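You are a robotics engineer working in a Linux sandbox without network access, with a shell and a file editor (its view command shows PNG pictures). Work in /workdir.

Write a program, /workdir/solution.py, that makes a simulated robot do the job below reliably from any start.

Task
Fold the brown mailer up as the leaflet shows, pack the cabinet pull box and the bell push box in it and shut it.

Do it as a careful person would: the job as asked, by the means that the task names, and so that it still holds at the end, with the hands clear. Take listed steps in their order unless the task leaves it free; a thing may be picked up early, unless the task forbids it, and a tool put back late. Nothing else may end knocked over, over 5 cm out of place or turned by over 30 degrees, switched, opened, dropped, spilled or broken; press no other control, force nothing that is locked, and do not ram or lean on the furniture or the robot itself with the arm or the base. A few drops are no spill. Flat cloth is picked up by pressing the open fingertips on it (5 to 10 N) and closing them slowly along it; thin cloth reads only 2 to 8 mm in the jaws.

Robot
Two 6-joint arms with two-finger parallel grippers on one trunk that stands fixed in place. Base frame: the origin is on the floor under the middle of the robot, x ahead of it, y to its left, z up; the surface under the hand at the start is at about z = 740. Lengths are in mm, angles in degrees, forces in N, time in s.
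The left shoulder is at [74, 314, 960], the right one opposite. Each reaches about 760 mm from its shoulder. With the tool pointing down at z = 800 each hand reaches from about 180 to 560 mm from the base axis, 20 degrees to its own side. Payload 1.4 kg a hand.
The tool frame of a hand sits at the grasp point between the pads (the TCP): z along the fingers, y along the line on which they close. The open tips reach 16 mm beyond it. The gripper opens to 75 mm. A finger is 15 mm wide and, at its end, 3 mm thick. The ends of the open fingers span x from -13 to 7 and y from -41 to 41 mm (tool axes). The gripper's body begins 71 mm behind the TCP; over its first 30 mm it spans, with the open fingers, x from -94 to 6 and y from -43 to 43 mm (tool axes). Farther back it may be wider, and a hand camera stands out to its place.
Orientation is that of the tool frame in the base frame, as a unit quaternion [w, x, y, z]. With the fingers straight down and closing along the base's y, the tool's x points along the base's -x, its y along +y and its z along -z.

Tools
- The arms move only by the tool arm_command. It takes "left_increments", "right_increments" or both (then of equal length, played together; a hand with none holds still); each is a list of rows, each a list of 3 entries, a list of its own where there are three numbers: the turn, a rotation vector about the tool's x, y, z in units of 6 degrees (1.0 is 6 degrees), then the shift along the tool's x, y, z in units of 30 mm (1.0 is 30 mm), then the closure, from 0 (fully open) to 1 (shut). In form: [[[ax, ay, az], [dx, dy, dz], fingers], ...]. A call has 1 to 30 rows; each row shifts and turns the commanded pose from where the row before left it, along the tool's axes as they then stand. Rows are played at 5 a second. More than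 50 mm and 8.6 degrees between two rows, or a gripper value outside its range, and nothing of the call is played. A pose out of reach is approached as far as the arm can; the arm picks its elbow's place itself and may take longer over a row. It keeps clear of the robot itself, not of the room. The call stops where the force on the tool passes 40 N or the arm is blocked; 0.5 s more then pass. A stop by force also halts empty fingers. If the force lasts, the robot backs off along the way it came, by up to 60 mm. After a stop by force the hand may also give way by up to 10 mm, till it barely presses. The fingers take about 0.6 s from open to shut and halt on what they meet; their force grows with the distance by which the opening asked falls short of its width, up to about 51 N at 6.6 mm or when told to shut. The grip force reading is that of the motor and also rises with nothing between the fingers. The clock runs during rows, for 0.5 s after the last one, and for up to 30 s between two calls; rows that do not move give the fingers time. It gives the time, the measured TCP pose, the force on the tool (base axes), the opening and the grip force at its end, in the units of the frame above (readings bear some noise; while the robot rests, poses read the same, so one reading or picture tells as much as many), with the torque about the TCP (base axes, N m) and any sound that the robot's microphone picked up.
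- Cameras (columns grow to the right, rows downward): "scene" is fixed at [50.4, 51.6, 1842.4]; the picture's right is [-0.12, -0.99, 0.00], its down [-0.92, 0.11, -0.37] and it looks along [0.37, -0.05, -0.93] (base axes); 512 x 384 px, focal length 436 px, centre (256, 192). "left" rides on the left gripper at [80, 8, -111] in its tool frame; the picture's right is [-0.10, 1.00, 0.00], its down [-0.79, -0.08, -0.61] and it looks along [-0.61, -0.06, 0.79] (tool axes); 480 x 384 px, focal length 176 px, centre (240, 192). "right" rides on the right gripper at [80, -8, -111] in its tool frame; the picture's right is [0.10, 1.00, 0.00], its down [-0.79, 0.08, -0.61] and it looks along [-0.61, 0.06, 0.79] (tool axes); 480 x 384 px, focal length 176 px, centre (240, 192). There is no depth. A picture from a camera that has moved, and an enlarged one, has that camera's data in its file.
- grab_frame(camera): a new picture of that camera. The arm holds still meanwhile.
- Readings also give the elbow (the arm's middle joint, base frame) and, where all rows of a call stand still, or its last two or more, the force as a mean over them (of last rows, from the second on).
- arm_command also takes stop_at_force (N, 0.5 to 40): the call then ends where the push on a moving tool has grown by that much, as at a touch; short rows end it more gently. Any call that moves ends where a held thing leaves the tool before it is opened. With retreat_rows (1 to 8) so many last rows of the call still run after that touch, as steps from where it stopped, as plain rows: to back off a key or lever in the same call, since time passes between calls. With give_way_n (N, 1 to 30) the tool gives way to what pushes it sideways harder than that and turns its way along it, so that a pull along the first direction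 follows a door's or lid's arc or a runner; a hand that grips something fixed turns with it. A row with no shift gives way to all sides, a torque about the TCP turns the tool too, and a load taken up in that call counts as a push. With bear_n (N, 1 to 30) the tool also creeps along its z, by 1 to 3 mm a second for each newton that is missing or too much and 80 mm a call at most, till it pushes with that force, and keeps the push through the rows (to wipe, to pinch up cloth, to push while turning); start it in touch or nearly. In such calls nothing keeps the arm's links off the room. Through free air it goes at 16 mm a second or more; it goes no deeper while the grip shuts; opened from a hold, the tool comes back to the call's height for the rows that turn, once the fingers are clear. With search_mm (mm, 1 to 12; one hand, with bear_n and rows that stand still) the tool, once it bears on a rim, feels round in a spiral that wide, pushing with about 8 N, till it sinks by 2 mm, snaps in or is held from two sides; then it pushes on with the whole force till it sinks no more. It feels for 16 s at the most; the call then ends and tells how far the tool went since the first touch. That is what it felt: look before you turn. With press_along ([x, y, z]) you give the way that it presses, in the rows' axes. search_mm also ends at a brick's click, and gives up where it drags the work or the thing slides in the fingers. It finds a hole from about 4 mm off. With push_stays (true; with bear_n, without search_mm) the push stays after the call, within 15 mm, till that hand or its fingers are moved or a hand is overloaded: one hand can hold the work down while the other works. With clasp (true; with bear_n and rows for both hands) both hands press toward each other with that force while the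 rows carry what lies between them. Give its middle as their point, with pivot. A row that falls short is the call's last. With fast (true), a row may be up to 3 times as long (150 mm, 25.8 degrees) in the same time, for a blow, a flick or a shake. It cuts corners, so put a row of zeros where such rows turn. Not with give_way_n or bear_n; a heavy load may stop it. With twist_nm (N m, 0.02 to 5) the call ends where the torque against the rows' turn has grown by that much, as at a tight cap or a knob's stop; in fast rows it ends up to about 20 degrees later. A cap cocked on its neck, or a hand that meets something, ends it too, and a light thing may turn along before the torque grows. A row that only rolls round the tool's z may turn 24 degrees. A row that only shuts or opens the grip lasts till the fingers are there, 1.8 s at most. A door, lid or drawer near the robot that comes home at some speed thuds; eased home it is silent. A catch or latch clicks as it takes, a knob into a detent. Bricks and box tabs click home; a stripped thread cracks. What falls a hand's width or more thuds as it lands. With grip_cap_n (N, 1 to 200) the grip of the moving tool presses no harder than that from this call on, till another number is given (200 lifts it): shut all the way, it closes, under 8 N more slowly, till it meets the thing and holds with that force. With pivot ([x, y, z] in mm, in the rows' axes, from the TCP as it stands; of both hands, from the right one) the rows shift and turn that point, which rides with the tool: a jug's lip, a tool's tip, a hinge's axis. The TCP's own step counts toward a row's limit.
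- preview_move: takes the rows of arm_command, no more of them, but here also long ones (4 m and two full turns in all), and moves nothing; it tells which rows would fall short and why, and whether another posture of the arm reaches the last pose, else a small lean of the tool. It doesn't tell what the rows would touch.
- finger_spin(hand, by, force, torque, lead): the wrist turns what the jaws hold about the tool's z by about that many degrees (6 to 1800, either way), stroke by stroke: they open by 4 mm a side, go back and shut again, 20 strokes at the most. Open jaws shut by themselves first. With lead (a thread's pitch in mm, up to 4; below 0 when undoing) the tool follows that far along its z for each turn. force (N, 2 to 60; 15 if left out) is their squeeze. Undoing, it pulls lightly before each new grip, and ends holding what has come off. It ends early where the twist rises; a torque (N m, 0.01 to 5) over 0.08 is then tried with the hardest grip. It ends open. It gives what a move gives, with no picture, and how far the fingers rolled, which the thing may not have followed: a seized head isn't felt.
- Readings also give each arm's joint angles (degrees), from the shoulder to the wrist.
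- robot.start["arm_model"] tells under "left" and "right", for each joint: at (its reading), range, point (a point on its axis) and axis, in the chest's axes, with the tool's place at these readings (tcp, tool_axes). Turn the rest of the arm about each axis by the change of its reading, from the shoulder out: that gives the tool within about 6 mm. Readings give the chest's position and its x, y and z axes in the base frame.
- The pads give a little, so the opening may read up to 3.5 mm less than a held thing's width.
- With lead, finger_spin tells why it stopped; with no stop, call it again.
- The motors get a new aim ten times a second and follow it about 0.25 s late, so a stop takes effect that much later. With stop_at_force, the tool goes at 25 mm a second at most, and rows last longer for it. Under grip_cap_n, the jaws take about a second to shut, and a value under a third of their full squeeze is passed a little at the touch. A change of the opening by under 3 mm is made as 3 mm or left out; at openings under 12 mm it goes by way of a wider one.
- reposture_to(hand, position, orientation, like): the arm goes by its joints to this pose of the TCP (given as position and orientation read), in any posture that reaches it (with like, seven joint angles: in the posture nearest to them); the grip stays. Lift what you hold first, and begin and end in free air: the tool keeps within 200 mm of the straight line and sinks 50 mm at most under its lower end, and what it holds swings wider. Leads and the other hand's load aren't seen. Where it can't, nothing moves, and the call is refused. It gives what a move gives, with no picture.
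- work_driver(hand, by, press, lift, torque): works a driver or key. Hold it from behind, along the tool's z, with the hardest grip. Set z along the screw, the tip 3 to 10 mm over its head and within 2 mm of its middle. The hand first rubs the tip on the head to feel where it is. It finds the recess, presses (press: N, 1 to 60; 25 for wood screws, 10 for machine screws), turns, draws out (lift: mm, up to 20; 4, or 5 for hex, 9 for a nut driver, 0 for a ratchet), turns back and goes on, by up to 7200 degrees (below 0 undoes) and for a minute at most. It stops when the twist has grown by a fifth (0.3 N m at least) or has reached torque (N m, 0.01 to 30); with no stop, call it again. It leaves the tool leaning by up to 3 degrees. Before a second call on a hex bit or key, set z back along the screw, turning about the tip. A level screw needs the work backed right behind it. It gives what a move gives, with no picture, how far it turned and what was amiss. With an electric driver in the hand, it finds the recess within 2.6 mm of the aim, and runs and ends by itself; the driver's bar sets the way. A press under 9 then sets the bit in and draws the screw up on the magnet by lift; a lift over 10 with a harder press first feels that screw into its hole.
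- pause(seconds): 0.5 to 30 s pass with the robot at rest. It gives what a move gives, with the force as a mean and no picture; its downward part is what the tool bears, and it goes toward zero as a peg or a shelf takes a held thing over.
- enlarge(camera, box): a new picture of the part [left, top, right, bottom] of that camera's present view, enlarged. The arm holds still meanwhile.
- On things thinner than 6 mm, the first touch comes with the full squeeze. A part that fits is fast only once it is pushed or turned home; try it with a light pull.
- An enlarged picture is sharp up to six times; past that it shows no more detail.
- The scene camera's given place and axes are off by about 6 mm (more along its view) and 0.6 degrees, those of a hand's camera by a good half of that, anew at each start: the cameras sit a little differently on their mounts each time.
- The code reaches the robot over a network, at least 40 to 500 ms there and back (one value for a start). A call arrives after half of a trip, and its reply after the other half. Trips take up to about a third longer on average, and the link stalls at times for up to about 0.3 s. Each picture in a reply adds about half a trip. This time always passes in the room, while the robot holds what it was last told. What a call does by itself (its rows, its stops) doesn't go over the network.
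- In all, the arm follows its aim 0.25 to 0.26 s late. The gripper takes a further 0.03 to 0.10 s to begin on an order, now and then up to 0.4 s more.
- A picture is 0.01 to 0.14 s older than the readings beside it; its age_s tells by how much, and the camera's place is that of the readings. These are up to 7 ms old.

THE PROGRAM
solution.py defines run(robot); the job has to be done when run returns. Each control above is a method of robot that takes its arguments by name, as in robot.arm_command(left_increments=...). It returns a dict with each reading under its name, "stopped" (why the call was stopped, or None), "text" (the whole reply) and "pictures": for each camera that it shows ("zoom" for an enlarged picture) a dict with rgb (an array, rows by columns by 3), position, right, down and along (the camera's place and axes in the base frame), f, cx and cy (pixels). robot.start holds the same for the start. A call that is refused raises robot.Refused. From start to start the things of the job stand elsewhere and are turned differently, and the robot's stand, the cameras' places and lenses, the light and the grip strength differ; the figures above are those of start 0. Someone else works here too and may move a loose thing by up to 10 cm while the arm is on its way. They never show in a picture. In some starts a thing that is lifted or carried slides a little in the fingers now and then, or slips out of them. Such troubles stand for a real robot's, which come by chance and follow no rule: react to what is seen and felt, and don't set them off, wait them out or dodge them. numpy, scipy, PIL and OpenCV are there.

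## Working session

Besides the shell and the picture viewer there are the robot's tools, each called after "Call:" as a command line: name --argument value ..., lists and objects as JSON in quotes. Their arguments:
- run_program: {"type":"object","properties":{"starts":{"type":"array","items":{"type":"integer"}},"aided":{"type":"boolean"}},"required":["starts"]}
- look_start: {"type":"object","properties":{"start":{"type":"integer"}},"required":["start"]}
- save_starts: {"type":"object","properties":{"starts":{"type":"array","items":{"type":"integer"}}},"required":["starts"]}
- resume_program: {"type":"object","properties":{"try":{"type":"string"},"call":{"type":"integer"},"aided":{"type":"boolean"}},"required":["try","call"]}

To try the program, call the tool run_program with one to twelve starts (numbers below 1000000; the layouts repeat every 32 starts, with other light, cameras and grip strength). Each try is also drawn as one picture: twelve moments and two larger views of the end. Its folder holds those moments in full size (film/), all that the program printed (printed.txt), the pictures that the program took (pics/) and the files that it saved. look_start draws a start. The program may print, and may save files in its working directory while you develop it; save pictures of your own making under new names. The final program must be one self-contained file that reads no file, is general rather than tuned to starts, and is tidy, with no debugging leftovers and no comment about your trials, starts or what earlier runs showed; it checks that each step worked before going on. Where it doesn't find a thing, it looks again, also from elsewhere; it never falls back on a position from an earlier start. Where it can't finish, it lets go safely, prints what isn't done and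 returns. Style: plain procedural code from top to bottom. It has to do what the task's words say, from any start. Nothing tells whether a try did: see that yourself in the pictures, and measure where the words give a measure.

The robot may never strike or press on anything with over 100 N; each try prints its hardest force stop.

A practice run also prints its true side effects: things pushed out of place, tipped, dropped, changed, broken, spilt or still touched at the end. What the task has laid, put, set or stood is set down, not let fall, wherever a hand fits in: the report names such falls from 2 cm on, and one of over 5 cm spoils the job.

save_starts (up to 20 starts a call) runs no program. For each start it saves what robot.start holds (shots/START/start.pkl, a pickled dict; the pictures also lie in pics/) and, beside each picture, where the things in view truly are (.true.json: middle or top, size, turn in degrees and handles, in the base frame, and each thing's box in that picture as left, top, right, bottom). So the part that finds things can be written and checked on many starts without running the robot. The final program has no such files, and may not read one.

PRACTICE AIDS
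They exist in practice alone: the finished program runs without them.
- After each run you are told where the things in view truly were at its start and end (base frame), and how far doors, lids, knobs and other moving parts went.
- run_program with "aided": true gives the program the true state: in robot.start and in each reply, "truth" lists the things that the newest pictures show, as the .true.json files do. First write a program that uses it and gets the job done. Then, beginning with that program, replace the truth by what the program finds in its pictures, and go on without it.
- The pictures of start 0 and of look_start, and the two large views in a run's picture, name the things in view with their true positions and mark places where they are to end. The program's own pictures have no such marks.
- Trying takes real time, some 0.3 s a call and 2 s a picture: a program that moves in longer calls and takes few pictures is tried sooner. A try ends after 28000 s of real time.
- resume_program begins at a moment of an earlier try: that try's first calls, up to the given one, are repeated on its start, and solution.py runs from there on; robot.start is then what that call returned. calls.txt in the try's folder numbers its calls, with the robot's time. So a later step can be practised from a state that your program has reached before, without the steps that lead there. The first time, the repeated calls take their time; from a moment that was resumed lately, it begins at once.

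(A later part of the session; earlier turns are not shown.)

```bash
cd /workdir; ls dev; wc -l dev/*.py
```

```text
aid.py
arm.py
base.py
cal11.pkl
cal15.pkl
cal2.py
cal27.pkl
calstudy.py
check.py
clear.py
dbg.py
e1.py
e10.py
e11.py
e12.py
e13.py
e14.py
e15.py
e16.py
e17.py
e18.py
e19.py
e2.py
e20.py
e21.py
e22.py
e23.py
e24.py
e25.py
e3.py
e4.py
e5.py
e6.py
e7.py
e8.py
e9.py
flatfit.py
fric.py
job.py
job_old.py
leaflets.json
lib.py
model.py
motion.py
sight.py
    15 dev/aid.py
   226 dev/arm.py
    85 dev/base.py
    20 dev/cal2.py
    41 dev/calstudy.py
    24 dev/check.py
   150 dev/clear.py
   110 dev/dbg.py
    18 dev/e1.py
    62 dev/e10.py
    18 dev/e11.py
    27 dev/e12.py
    22 dev/e13.py
    15 dev/e14.py
    23 dev/e15.py
    20 dev/e16.py
    28 dev/e17.py
    30 dev/e18.py
    12 dev/e19.py
    23 dev/e2.py
     5 dev/e20.py
    13 dev/e21.py
    17 dev/e22.py
    13 dev/e23.py
    11 dev/e24.py
     9 dev/e25.py
    19 dev/e3.py
    30 dev/e4.py
    11 dev/e5.py
    36 dev/e6.py
    30 dev/e7.py
    42 dev/e8.py
    38 dev/e9.py
    48 dev/flatfit.py
    27 dev/fric.py
   873 dev/job.py
   482 dev/job_old.py
    30 dev/lib.py
   107 dev/model.py
    67 dev/motion.py
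   366 dev/sight.py
  3243 total
```

```bash
cd /workdir/dev; cat job.py
```

```text
# ---------------------------------------------------------------- small moves
def approach(hand, T, grip, check=True):
    """Goes to a pose near the mailer and makes sure that the mailer is still where it was."""
    reach_for(hand, T, grip, 2 * check)
    if check:
        glance(hand)


def pinch(hand, what, thinnest=0.8):
    move({hand: aim(hand)}, grip=1, rest=4, grip_cap_n=200)
    show(hand, 'pinch')
    if not thinnest < last[hand + '_finger_gap'] < 14:
        raise Hitch(f'{what} was missed')


def ease(hand):
    move({hand: aim(hand)}, push={hand: 0 * UP})


def hold(hand, R, x, y, force=20):
    """Presses the shut fingers on the mailer's floor."""
    approach(hand, at(hand, R, [x, y, 90]), 1)
    move({hand: at(hand, R, [x, y, 8])}, step=15, rest=1)
    move({hand: at(hand, R, [x, y, 1])}, step=4)
    move({hand: aim(hand)}, push={hand: -force * UP})


def let_go(hand, height=100):
    ease(hand)
    move({hand: shifted(aim(hand), height * UP)}, step=20)


def back_off():
    """Sets down what is carried, lets go and draws both hands back along their fingers."""
    for hand in HANDS:
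        for _ in range(3):
            try:
                ease(hand)
                if len(arms[hand]['load']) and last[hand + '_finger_gap'] > 12:
                    drop = apply(aim(hand), TIP)[2] - TABLE - 10
                    move({hand: shifted(aim(hand), -drop * UP)}, step=5, stop_at_force=8)
            except Hitch:
                pass
            try:
                arms[hand]['load'] = np.zeros((0, 4))
                move({hand: aim(hand)}, gap=min(75, last[hand + '_finger_gap'] + 18), rest=2)
                T = aim(hand)
                if T[2, 3] < TABLE + 200 and clearance(hand, [arms[hand]['q']])[0] < 40:
                    move({hand: shifted(T, -55 * T[:3, 2] + 10 * UP)}, step=12)
                break
            except Hitch:
                pass


def see_to(what, done, step, tries=4):
    """Repeats a step, with a new look each time, till it is seen to be done."""
    for _ in range(tries):
        if done():
            return
        mark(what)
        try:
            step()
            look()
        except Hitch as why:
            print(f'{what}: {why}')
            dbg(True, 'HITCH', why)
            recover()
    if not done():
        raise Unfinished(what)


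def recover():
    for _ in range(3):
        try:
            back_off()
            return look()
        except Hitch:
            pass
    raise Unfinished("the arms can't get clear")


# ---------------------------------------------------------------- making room
def room(M):
    """Least distance of the flat blank at M from the things on the table and from the robot."""
    rim = np.c_[apply(M, RIM_AT[::4]), np.zeros(len(RIM_AT[::4]))]
    return min(rim[:, 0].min() - 120, *(gap_to_block(rim, *block).min() for block in things.values()))


def first_clear(places, balls):
    """The first of some poses of the mailer that keeps the balls that go with it off the leaflet, else the clearest."""
    spare = lambda M: min(gap_to_block(balls(M), *things[part]).min() for part in ('foot', 'face'))
    return max((table_pose(*place) for place in places), key=lambda M: min(spare(M), 14))


def choose_places():
    """Where the mailer is worked on at each stage, within the arms' reach and clear of the leaflet, and where the boxes wait."""
    def right_arm(*poses):
        return lambda M: np.vstack([arm_balls('right', joints_for('right', at('right', R, p, frame=M)), 0) for R, p in poses])
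    world['flat'] = first_clear([(410 - k, 110 + 18 * k, -56 + 2 * k) for k in range(5)],
                                lambda M: np.c_[apply(M, RIM_AT), 0 * RIM_PANEL])
    world['left'] = table_pose(430, 10, -90)
    world['right'] = first_clear([(430, 10 + 15 * k, -90 - 5.5 * k) for k in range(4)], right_arm(
        (slant(180, 33), (254, -15, 1)), (slant(160, 45), (161, 106, 46)), (slant(160, 45), (129, 92, 21))))
    world['lid'] = first_clear([(442 - 9 * k, 10 - 4 * k, -92 - k) for k in range(3)], right_arm((slant(180, 20, 0), (170, 70, 135))))
    world['cabinet pull box'] = table_pose(380, world['flat'][1, 3] + 410, 0, TABLE + 10)
    world['bell push box'] = table_pose(340, -430, 0, TABLE + 10)
    dbg(True, 'places', [(*world[k][:2, 3].round().tolist(), round(yaw_of(world[k]))) for k in ('flat', 'right', 'lid')])


def presser(hand, point):
    """Pose of shut fingers standing on a point, leaning back toward their shoulder the farther off it is."""
    away = point[:2] - [60, -300 * SIDE[hand]]
    dip = max(np.interp(np.linalg.norm(away), [330, 560, 680], [80, 55, 38]), np.interp(point[0], [300, 380], [78, 38]))
    R = slant(np.degrees(np.arctan2(away[1], away[0])), dip, -60 * SIDE[hand])
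    return pose(R, point - R @ TIP)


def drag(tracks, force, check):
    """Presses a finger of each hand on the first point of its track and draws it along the track."""
    place = lambda k, up=0: {h: presser(h, track[k] + up * UP) for h, track in tracks.items()}
    for hand in tracks:
        arms[hand]['tip'] = TIP
    swing(place(0, 70), grip=1, rest=2)
    check()
    move(place(0, 6), step=15, rest=1)
    move(place(0), step=4, push={h: -force * UP for h in tracks}, rest=1)
    for k in range(1, 6):
        pull = {h: track[k] - track[k - 1] for h, track in tracks.items()}
        move(place(k), step=10, push={h: 0.55 * force * v / max(np.linalg.norm(v), 5) - force * UP for h, v in pull.items()})
    move({h: aim(h) for h in tracks}, push={h: 0 * UP for h in tracks})
    move({h: shifted(aim(h), 70 * UP) for h in tracks}, step=15)


def drag_blank():
    """Slides and turns the flat blank one stroke toward its place, about its middle and clear of the other things."""
    middle = twist([0, 55, 0, 0, 0, 0])
    start, goal = world['M'] @ middle, world['flat'] @ middle
    turn = rotvec(goal[:3, :3] @ start[:3, :3].T)[2]
    way_to = lambda end: [between(start, end, s) @ inv(middle) for s in np.linspace(0, 1, 6)]

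    def cost(end):
        tight = np.maximum(min(15, room(world['M']), room(world['flat'])) - np.array([room(M) for M in way_to(end)[1:]]), 0).sum()
        left, unturned = apart(end, goal)
        return 6 * tight + left * (0.3 if unturned > 1 else 1) + 3 * unturned + 3 * max(apart(start, end)[0] - 170, 0)
    ends = [pose(rot(UP, np.clip(turn, -most, most)) @ start[:3, :3], goal[:3, 3] + shift)
            for most in (50, 25, 0) for shift in grid((0, -40, 40), (0, 50, -50, -100, -160), [0])]
    way = way_to(min(ends, key=cost))
    spots = np.array([(x, y, 0.5) for x, y in [(0, 0), (0, 95), (0, 185), (0, -95), (60, 190), (-60, 190), (0, 275)]
                      + [(s * x, y) for s in (1, -1) for x, y in ((135, 0), (203, 0), (120, 92), (120, -92), (60, 95), (60, -95))]])
    tracks = np.array([apply(M, spots) for M in way])
    reach = {h: np.linalg.norm(tracks[..., :2] - [60, -300 * SIDE[h]], axis=-1) for h in HANDS}
    strain = {h: np.maximum(np.abs(reach[h] - 400) - 70, 0).max(0) + 2 * np.maximum(310 - tracks[..., 0], 0).max(0) for h in HANDS}
    across = (tracks[:, :, None, 1] - tracks[:, None, :, 1]).min(0)
    total = strain['left'][:, None] + strain['right'] + 3 * np.maximum(190 - across, 0) - 0.1 * np.minimum(across, 320)
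    picks = np.unravel_index(total.argmin(), total.shape)
    dbg(True, 'drag', way[-1][:2, 3].round(), round(yaw_of(way[-1])), spots[picks[0]][:2], spots[picks[1]][:2], round(total.min()))
    drag({h: tracks[:, k] for h, k in zip(HANDS, picks)}, 7, lambda: glance('right'))


def blank_placed():
    shift, turn = apart(world['M'], world['flat'])
    return shift < 18 and turn < 5


# ---------------------------------------------------------------- handling the two boxes
def hand_for(name):
    return 'left' if ITEMS[name][0] == 'teal' else 'right'


def check_item(hand, name):
    """Looks at a box from the hand that is about to take it."""
    before = things[name][0]
    if not fit_item([take(hand)], name, before, 130):
        raise Hitch(f'the {name} is not where it was')
    where()
    shift, turn = apart(before, things[name][0])
    return shift < 25 and min(turn, 180 - turn) < 15


def item_grip(P, way, lean, along=0):
    """Tool pose with the jaws across a box at P, its camera toward one end or the other (way) and leaning from there."""
    R = rot([0, 1, 0], lean) @ axes([0, 0, -1], x=[1, 0, 0])
    return pose(rot(UP, way) @ P[:3, :3], P[:3, 3]) @ pose(R, [along, 0, -1] - R @ TIP)


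def best_grip(hand, name, put, leans):
    """The way and lean that suit both the box's place and the goal, and the degrees that they leave the joints."""
    def margin(way, lean):
        poses = item_grip(things[name][0], way, lean), put(lean)
        return min(posture(hand, shifted(T, up * UP))[1] for T in poses for up in (0, 70))
    way, lean = max([(way, lean) for way in (0, 180) for lean in leans], key=lambda o: min(20, margin(*o)) - abs(o[1]) / 10)
    return way, lean, margin(way, lean)


def pick(hand, name, way, lean):
    """Takes a box in a light grip; gives the tool's pose."""
    half = ITEMS[name][1]
    before = things[name][0]
    reach_for(hand, shifted(item_grip(before, way, lean), 70 * UP), 0)
    if not check_item(hand, name):
        raise Hitch(f'the {name} has been moved')
    T = item_grip(things[name][0], way + 180 * (apart(before, things[name][0])[1] > 90), lean)
    move({hand: shifted(T, 25 * UP)}, step=20, rest=1)
    settle(hand)
    move({hand: T}, step=10, rest=1)
    move({hand: T}, grip=1, rest=6, grip_cap_n=15)
    check_load(hand, name)
    ends = apply(inv(T) @ things.pop(name)[0], grid(np.linspace(-1, 1, 6) * (half[0] - 10), [-12, 12], [0]))
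    arms[hand]['load'] = np.c_[ends, np.full(len(ends), 12)]
    return T


def check_load(hand, name):
    show(hand, 'load')
    if not 15 < last[hand + '_finger_gap'] < 2 * ITEMS[name][1][1] + 6:
        raise Hitch(f'the {name} is not in the fingers')


def release(hand, gap):
    move({hand: aim(hand)}, gap=gap, rest=3)
    arms[hand]['load'] = np.zeros((0, 4))


def refind(name):
    """Looks for a box from above the place where it should be, then everywhere."""
    hand = hand_for(name)
    spot = things[name][0] if name in things else world[name]
    reach_for(hand, presser(hand, spot[:3, 3] + 190 * UP), 0)
    if not fit_item([take(hand)], name, spot, 130):
        find_item(name)
    where()


def park(name):
    """Sets a box aside, out of the blank's way; one beyond reach is first drawn nearer."""
    hand = hand_for(name)
    refind(name)
    put = lambda lean: item_grip(world[name], 180, lean)
    way, lean, margin = best_grip(hand, name, put, (0, -12, 12, 24))
    dbg(True, 'park', name, way, lean, round(margin))
    if margin < 6:
        top = things[name][0][:3, 3] + 10 * UP
        pull = 130 * unit([*([200, -330 * SIDE[hand]] - top[:2]), 0])
        drag({hand: [top + s * pull for s in np.linspace(0, 1, 6)]}, 6, lambda: None)
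        things[name] = (shifted(things[name][0], pull), things[name][1])
    else:
        T = pick(hand, name, way, lean)
        move({hand: [shifted(T, 16 * UP), shifted(put(lean), 16 * UP)]}, step=18)
        move({hand: put(lean)}, step=6, rest=1)
        release(hand, 75)
        move({hand: shifted(put(lean), 80 * UP)}, step=20)
    refind(name)


def parked(name):
    return name in things and np.linalg.norm((things[name][0] - world[name])[:2, 3]) < 45


def in_mailer(name):
    """Where a box lies in the mailer frame, if it lies in the mailer."""
    if name in things:
        spot = (inv(world['M']) @ things[name][0])[:3, 3]
        if (np.abs(spot[:2]) < [75, 50]).all():
            return spot


def look_inside(name):
    hand = hand_for(name)
    reach_for(hand, at(hand, slant(105, 70, 0), [10, -25, 135]), 0)
    if not fit_item([take(hand)], name, shifted(world['M'], 12 * UP), 70):
        find_item(name)
    where()


def pack(name, spot, tilt):
    """Sets a box on the mailer's floor, the hand leaning away from the lid."""
    hand, half = hand_for(name), ITEMS[name][1]
    if name not in things:
        find_item(name)
    upright = lambda lean: rot([1, 0, 0], tilt) @ rot([0, 1, 0], lean) @ axes([0, 0, -1], x=[1, 0, 0])
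    height = 1.5 + half[1] * np.sin(np.radians(tilt)) + 9 * np.cos(np.radians(tilt))
    put = lambda lean: at(hand, upright(lean), [*spot, height])
    way, lean, margin = best_grip(hand, name, put, (0, 10, 20, 30))
    if margin < 3:
        return park(name)
    T = pick(hand, name, way, lean)
    B, back = put(lean), own(hand, [0, -np.tan(np.radians(tilt)), 1])
    move({hand: shifted(T, 90 * UP)}, step=20)
    swing({hand: shifted(B, 60 * back + 30 * UP)})
    check_load(hand, name)
    move({hand: shifted(B, 30 * UP)}, step=15, rest=1)
    settle(hand)
    move({hand: B}, step=5, push={hand: -2 * UP}, rest=1)
    show(hand, 'down')
    release(hand, 2 * half[1] + 7)
    move({hand: shifted(B, 90 * back)}, step=12, push={hand: 0 * UP})
    look_inside(name)


def slide_bell_box(end):
    """Slides the bell push box to Y = end: forward with a finger behind it, backward with one on its top."""
    hand, (x, start, _) = 'right', in_mailer('bell push box')
    forward_ = end < start
    R = rot([1, 0, 0], 28 if forward_ else 15) @ rot([0, 1, 0], 15 if forward_ else 20) @ axes([0, 0, -1], x=[1, 0, 0])
    a, b, z = (min(start + 38, 48), end + 30, 12) if forward_ else (start + 4, end + 9, 21)
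    approach(hand, at(hand, R, [x, a - 25, 90]), 1)
    move({hand: at(hand, R, [x, a, 30])}, step=15, rest=1)
    settle(hand)
    move({hand: at(hand, R, [x, a, z])}, step=4, push={hand: -4 * UP * (not forward_)}, rest=1)
    move({hand: at(hand, R, [x, b, z])}, step=4, push={hand: own(hand, [0, 2, -4]) * (not forward_)}, rest=2)
    if forward_:
        settle(hand)
    show(hand, 'slid')
    ease(hand)
    move({hand: [at(hand, R, [x, b + 5 * forward_, z + 5]), at(hand, R, [x, b - 28, 100])]}, step=15)
    look_inside('bell push box')


# ---------------------------------------------------------------- front and back wall
def crease_torque(angle, length=190):
    """N mm that a crease takes while it is being bent to that angle."""
    return (13 * min(1, angle / 15) + 0.36 * angle) * 4.0 * length / 190


def prise(hand, panel, hinge, out, length, camera, lean, top=45):
    """Bends a flat panel up a little: one finger bears behind its crease, the other lifts its edge."""
    out, hinge = np.array([*out, 0.0]), np.array([*hinge, 1.5])
    gap = min(75, length + 11)
    camera = np.array([*camera, 0.0])
    flat = rot(np.cross(UP, camera), lean) @ axes([0, 0, -1], x=camera)
    heel = np.array([7, -np.sign(flat[:, 1] @ out) * gap / 2, 15])
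    place = lambda a, up=0: at(hand, rot(np.cross(out, UP), a) @ flat, hinge + (length + 5 - gap) * out + up * UP, heel)
    bear = lambda share: heel * [1, share * SIDE[hand], 1]
    approach(hand, place(-3, 60), 1 - gap / 75)
    move({hand: place(-3, 5)}, step=15, rest=2)
    settle(hand)
    arms[hand]['tip'] = bear(0)
< truncated lines 340-553 >
...h={hand: -5 * UP})
    move({hand: grip(91, 90)}, step=4, turn=3, push={hand: -15 * UP}, rest=2)
    show(hand, 'upright')
    folds.update({'back': 90, hand + ' back ear': 90})


def side_frame(outer, top=0, inner=0):
    return panel_frames({'right outer': outer, 'right top': top, 'right inner': inner})['right inner']


def over_side(dip, tilt=22):
    """Tool pointing inward and down at a side, leaning away from the lid."""
    return slant(180, dip) @ rot([0, 1, 0], -tilt)


def lift_side(hand):
    """Slides the shut fingers under a side and lifts it, so that it stays half way up."""
    slide_under(hand, over_side(33, 0), (254, -15), (222, -15))
    for *angles, reach, off, force in ((20, 6, 25, 52, 3, 2), (45, 10, 36, 50, 3, 2), (68, 10, 42, 48, 3, 2),
                                       (40, 0, 18, 50, 3, 0), (33, 0, 18, 84, 12, 0)):
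        F = side_frame(*angles)
        T = at(hand, over_side(33, np.interp(angles[0], [20, 50], [0, 22])), apply(F, [172 + reach, -18, -off]))
        move({hand: T}, step=10, turn=4, push={hand: own(hand, F[:3, 2]) * force})
        show(hand, f'lift {angles}')
    folds.update({hand + ' outer': 35, hand + ' inner': 20})


def crease_top(hand):
    """Pinches a side across the narrow top and turns the hand; else the inner crease would take the whole fold."""
    def grip(outer, dip, depth):
        crease = apply(side_frame(outer), [165.2, -16, 0])
        return at(hand, over_side(dip), crease + depth * slant(180, dip)[:, 2])
    outer = folds[hand + ' outer']
    dip = outer + 0.6 * (folds[hand + ' top'] + folds[hand + ' inner'])
    approach(hand, grip(outer, dip, -92), 0.12, check=False)
    move({hand: grip(outer, dip, -10)}, step=15, rest=1)
    move({hand: grip(outer, outer + 6, 5)}, step=6, rest=1)
    settle(hand)
    pinch(hand, 'the side')
    normal = own(hand, side_frame(30)[:3, 2])
    for way in (((30, 45, 5), (28, 62, 4)), ((27, 80, 3), (27, 95, 3)), ((27, 110, 2),)):
        move({hand: [grip(*w) for w in way]}, step=5, turn=3, push={hand: -5 * normal}, rest=3)
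        show(hand, f'crease {way[-1]}')
    move({hand: grip(33, 80, 2)}, step=5, turn=4, push={hand: 0 * UP})
    move({hand: aim(hand)}, gap=40, rest=2)
    move({hand: grip(33, 80, -88)}, step=15)
    show(hand, 'creased')
    folds.update({hand + ' outer': 35, hand + ' top': 36, hand + ' inner': 14})


def roll_side(hand):
    """Rolls a side over the ears between the open fingers and squeezes it together."""
    def place(outer, top, inner, reach, dip, clear):
        tip, R = apply(side_frame(outer, top, inner), [172 + reach, -22, -3]), over_side(dip)
        inside = apply(inv(side_frame(outer)), tip)[2]
        gap = min(75, (inside + clear) / np.cos(np.radians(outer - dip)))
        upper = np.array([1.5, np.sign(R[2, 1] - R[0, 1]) * gap / 2, 15])
        return at(hand, R, tip, upper), gap, upper * [1, SIDE[hand], 1]
    T, gap, _ = place(min(folds[hand + ' outer'], 40) - 12, 33, 12, 52, 33, 28)
    approach(hand, T, 1 - gap / 75, check=False)
    for *way, force in ((40, 38, 18, 50, 33, 22, 2), (60, 42, 24, 44, 33, 16, 2), (80, 48, 28, 38, 33, 8, 3), (88, 60, 34, 32, 36, 5, 5),
                        (88, 80, 42, 32, 46, 5, 5), (87, 92, 48, 38, 62, 5, 4), (86, 95, 58, 44, 78, 4, 2), (87, 95, 68, 42, 90, 3, 0)):
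        T, gap, arms[hand]['tip'] = place(*way)
        move({hand: T}, step=8, turn=3, gap=gap, push={hand: own(hand, side_frame(*way[:3])[:3, 2]) * force}, rest=1)
        show(hand, f'roll {way[:3]}', arms[hand]['tip'])
    arms[hand]['tip'] = TIP
    move({hand: aim(hand)}, gap=32, rest=1)
    move({hand: astride_side(hand, 13, 89)}, step=5, rest=1)
    move({hand: astride_side(hand, 13)}, step=1.5, gap=12, rest=1)
    move({hand: astride_side(hand, 13)}, grip=1, rest=6, grip_cap_n=200)
    show(hand, 'squeeze')
    if not 6 < last[hand + '_finger_gap'] < 12:
        raise Hitch(f"the {hand} side won't close")
    follow(hand, astride_side(hand, 13))
    folds.update({f'{hand} {part}': 90 for part in ('outer', 'top', 'inner', 'front ear', 'back ear')}, front=90, back=90)


def astride_side(hand, z, x=95, y=-18):
    return at(hand, over_side(90), [x, y, z])


def seat_side(hand):
    """Squeezes a rolled side, draws its inner wall down and presses on its top; true once its tabs have clicked."""
    sounds.clear()
    move({hand: aim(hand)}, gap=26, rest=2)
    move({hand: astride_side(hand, 24)}, step=10, rest=1)
    move({hand: aim(hand)}, grip=1, rest=5, grip_cap_n=200)
    move({hand: aim(hand)}, grip=1, rest=3, grip_cap_n=10)
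    for force in (6, 11, 15, 19):
        if not clicked():
            move({hand: astride_side(hand, 20)}, push={hand: -force * UP}, rest=2)
            show(hand, f'draw {force}')
    ease(hand)
    move({hand: aim(hand)}, gap=28, rest=2)
    move({hand: astride_side(hand, 80, y=-8)}, step=12)
    move({hand: aim(hand)}, gap=4, rest=3)
    settle(hand)
    for force in (6, 15):
        move({hand: astride_side(hand, 71, y=-8)}, step=3, push={hand: -force * UP}, rest=2)
    show(hand, 'seat')
    let_go(hand, 50)
    return clicked()


def clicked():
    return any('click' in sound for sound in sounds)


def fold_side(hand):
    holder = OTHER[hand]
    if side_home(hand):
        approach(hand, astride_side(hand, 110), 0.6)
        move({hand: astride_side(hand, 75)}, step=15, rest=1)
        settle(hand)
        world[hand + ' seated'] = seat_side(hand)
    elif open_ears(hand):
        fold_ears(hand)
    elif not side_lifted(hand):
        prise_side(hand)
    elif not (side_home(holder) or stands_at(hand)):
        bring_to(hand)
    else:
        by_front = side_home(holder)
        if by_front:
            take_front(holder, world[hand])
            lean_front(holder, 89, 15)
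        else:
            hold_back_ear(holder)
        if folds[hand + ' outer'] < 22:
            lift_side(hand)
        if folds[hand + ' top'] < 24 and folds[hand + ' inner'] < 50:
            crease_top(hand)
        sounds.clear()
        roll_side(hand)
        world[hand + ' seated'] = clicked() | seat_side(hand)
        swing({hand: rest_pose(hand)})
        if by_front:
            leave_front(holder)
        else:
            ease(holder)
            move({holder: aim(holder)}, grip=0.5, rest=2)
            let_go(holder)


# ---------------------------------------------------------------- the lid
def lid_frame(lid, flap=None):
    return panel_frames({'back': 90, 'lid': lid, 'flap': flap or 0})['lid' if flap is None else 'flap']


def straddle(hand, x, front, behind, lid=None):
    """Fingers from the side astride the lid, their tips x from its middle and so far before and behind it."""
    F = lid_frame(folds['lid'] if lid is None else lid)
    R = F[:3, :3] @ rot(UP, 20) @ axes([-1, 0, 0], x=[0, -1, 0])
    return at(hand, R, apply(F, [x, 196, (front + behind) / 2]))


def follow_wing(hand, path):
    for angle, reach, force in path:
        c, s = np.cos(np.radians(angle)), np.sin(np.radians(angle))
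        front, behind = reach * s - 3 * c - 2.5 * (angle < 80), np.interp(angle, [85, 110], [-9, -2.5])
        push = own(hand, lid_frame(folds['lid'])[:3, :3] @ [-s, 0, max(c, 0)]) * force
        move({hand: straddle(hand, 87.1 + reach * c + 3 * s, front, behind)}, step=8, gap=front - behind, push={hand: push}, rest=1)


def clamp_wing(hand, check):
    """Folds a wing over between the opening fingers and squeezes it flat on the lid."""
    path = [step for step in ((15, 49, 2), (40, 47, 3), (65, 45, 3), (90, 43, 3), (115, 41, 3), (138, 38, 2))
            if step[0] > folds[hand + ' wing'] - 10]
    front = -14 if path[0][0] < 50 else 34
    approach(hand, straddle(hand, 170, front, -14), 1 - (front + 14) / 75, check)
    move({hand: straddle(hand, 137, front, -14)}, step=15, rest=1)
    settle(hand)
    follow_wing(hand, path)
    move({hand: straddle(hand, 57, 4.5, -1.5)}, step=3, gap=6, push={hand: 0 * UP})
    pinch(hand, 'the wing', 3.5)
    folds[hand + ' wing'] = 175


def free_wing(hand):
    follow_wing(hand, [(140, 38, 0), (115, 41, 0), (90, 43, 0)])
    move({hand: straddle(hand, 135, 40, -9)}, step=15)
    folds[hand + ' wing'] = 100


def flap_grip(flap, x=65):
    """The right hand's hold on the tuck flap from the side."""
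    F = lid_frame(folds['lid'], flap)
    return at('right', F[:3, :3] @ rot(UP, 9) @ axes([-1, 0, 0], x=[0, -1, 0]), apply(F, [x, 268.6, 0]))


def fold_flap():
    """Pinches the tuck flap and turns it square; it springs half way back."""
    start = folds['flap']
    approach('right', flap_grip(start, 115), 0.55, check=False)
    for x in (92, 65):
        move({'right': flap_grip(start, x)}, step=10, rest=1)
        settle('right')
    pinch('right', 'the tuck flap')
    move({'right': [flap_grip(a) for a in np.linspace(start, 87, 9)[1:]]}, step=8, turn=4, rest=16)
    show('right', 'flap')
    move({'right': [flap_grip(a) for a in (75, 64, 52)]}, step=8, turn=4, rest=1)
    move({'right': aim('right')}, gap=30, rest=2)
    move({'right': flap_grip(52, 120)}, step=15)
    folds['flap'] = 48


def crease_lid():
    """Tips the clamped lid most of the way down and lets it come back, so that it rests leaning forward."""
    tipped = lambda angles: {'left': [straddle('left', 57, 4.5, -1.5, a) for a in angles]}
    move(tipped(np.linspace(folds['lid'], 55, 8)[1:]), step=8, turn=3, push={'left': -6 * UP}, rest=8)
    show('left', 'tipped')
    move(tipped((45, 35, 26)), step=8, turn=3, push={'left': -3 * UP})
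    ease('left')
    folds['lid'] = 26


def lid_ready():
    return min(folds['left wing'], folds['right wing']) > 90 and folds['flap'] > 36 and folds['lid'] > 17


def ready_lid():
    """With the left hand clamping its wing on the lid, folds the flap and the other wing, then creases the lid."""
    upright = folds['lid'] < 12 and folds['flap'] < 25
    if upright:
        take_front('right', world['lid'])
        lean_front('right', 90)
    clamp_wing('left', not upright)
    move({'left': aim('left')}, push={'left': -10 * UP})
    if upright:
        leave_front('right')
    look(['right'])
    if folds['flap'] <= 36:
        fold_flap()
    if folds['right wing'] <= 90:
        clamp_wing('right', False)
        move({'right': aim('right')}, rest=6)
        free_wing('right')
    look(['right'])
    if folds['flap'] > 36 and folds['right wing'] > 90 and folds['lid'] <= 17:
        swing({'right': rest_pose('right')})
        crease_lid()
    ease('left')
    free_wing('left')


def astride_lid(point, finger, gap, dip):
    """The right hand's pose with its lower (1) or upper (-1) fingertip at a point, pointing toward the lid's hinge."""
    R = rot([1, 0, 0], 90 - dip) @ rot([0, 1, 0], 28) @ axes([0, 0, -1], x=[1, 0, 0])
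    return at('right', R, point, [5, finger * gap / 2, 15])


def shut_lid():
    """Lowers the lid with one finger on it and one guiding the flap in, while the left hand backs the mailer."""
    if not lid_ready():
        return ready_lid()
    lid, flap = folds['lid'], folds['flap']
    stop = lambda y, z: at('left', slant(180, 38, 0), [-3, y, z])
    nudge = lambda lid, flap: astride_lid(apply(lid_frame(lid, flap), [8, 247.6 + 32, -2.5]), 1, 37, 55)
    press = lambda lid, dip: astride_lid(apply(lid_frame(lid), [8, 247.6 - 32, -2.5]), -1, 75, dip)
    approach('right', shifted(nudge(lid, flap), 45 * UP), 1 - 37 / 75)
    arms['right']['tip'] = np.array([5, 37 / 2, 15])
    move({'right': shifted(nudge(lid, flap), 8 * UP)}, step=12, rest=1)
    settle('right')
    move({'right': [nudge(*w) for w in np.linspace((lid, flap), (47, max(flap, 56)), 4)]}, step=6, push={'right': -1 * UP}, rest=1)
    lid, flap = 47, max(flap, 56)
    folds.update(lid=lid, flap=flap)
    approach('left', stop(90, 100), 1, check=False)
    move({'left': stop(76, 52)}, step=12, rest=1)
    settle('left')
    move({'left': stop(68, 52)}, step=3, rest=1, push={'left': own('left', [0, -1, 0])})
    for goal, force, down in (((48, 72), 3, 0), ((50, 88), 5, 1), ((52, 103), 6, 2), ((55, 115), 7, 3), ((62, 115), 7, 3), ((69, 112), 6, 3)):
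        way = np.linspace((lid, flap), goal, 3)[1:]
        lid, flap = goal
        push = own('right', lid_frame(lid, flap)[:3, 2]) * force - down * UP
        move({'right': [nudge(*w) for w in way], 'left': [aim('left')] * 2}, step=5, rest=1,
             push={'right': push, 'left': -0.8 * push * [1, 1, 0]})
        settle('right', within=3, tries=2, most=4)
        show('right', f'tuck {goal}')
    move({'right': nudge(72, 104), 'left': aim('left')}, step=3, push={'right': -3 * UP, 'left': 0 * UP}, rest=1)
    arms['right'].update(tip=np.array([5, -75 / 2, 15]), trim=np.zeros(6))
    move({'right': press(74, 68)}, step=3, gap=75, rest=2)
    move({'right': [press(82, 72), press(90, 75)]}, step=5, push={'right': -4 * UP}, rest=2)
    move({'right': aim('right')}, push={'right': -10 * UP}, rest=15)
    show('right', 'home')
    ease('right')
    move({'right': shifted(aim('right'), own('right', [0, -20, 70]))}, step=8)
    move({'left': [stop(80, 60), stop(85, 120)]}, step=15)
    folds.update(lid=90, flap=90)


# ---------------------------------------------------------------- the job
def do_job():
    teal, red = ITEMS
    if 'flat' not in world:
        take_stock()
        choose_places()
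    if 'calibrated' not in world:
        for name in ITEMS:
            see_to(f'set the {name} aside', lambda: parked(name), lambda: park(name), 5)
        see_to('move the blank within reach', blank_placed, drag_blank, 14)
        see_to('calibrate the arms', lambda: world.get('calibrated'), lambda: world.update(calibrated=calibrate(7)))
    if folds['front'] < 3:
        see_to('lift the wing', lambda: folds['left wing'] > 6, raise_back)
    if 'walls' not in world:
        see_to('raise the front wall', lambda: folds['front'] > 80, raise_front, 6)
        see_to('raise the back wall', lambda: folds['back'] > 60, raise_back)
        world['walls'] = True
        see_to('square the mailer up', lambda: stands_at('right'), lambda: bring_to('right'))
    for hand in ('right', 'left'):
        see_to(f'fold the {hand} ears in', lambda: not open_ears(hand), lambda: fold_ears(hand))
    for hand in ('right', 'left'):
        see_to(f'lift the {hand} side', lambda: side_lifted(hand), lambda: prise_side(hand))
    for hand in ('right', 'left'):
        see_to(f'roll the {hand} side in', lambda: side_home(hand) and world.get(hand + ' seated'), lambda: fold_side(hand), 7)
    see_to(f'pack the {red}', lambda: in_mailer(red) is not None, lambda: pack(red, (5, 0), 10))
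    if in_mailer(teal) is None:
        see_to('make room beside it', lambda: in_mailer(red)[1] < -17, lambda: slide_bell_box(-24))
    see_to(f'pack the {teal}', lambda: in_mailer(teal) is not None, lambda: pack(teal, (-4, 32), 24))
    look_inside(red)
    see_to('make room for the flap', lambda: in_mailer(red)[1] > -21, lambda: slide_bell_box(-12))
    see_to('shut the lid', lambda: folds['lid'] > 85 and folds['flap'] > 80, shut_lid, 7)
```

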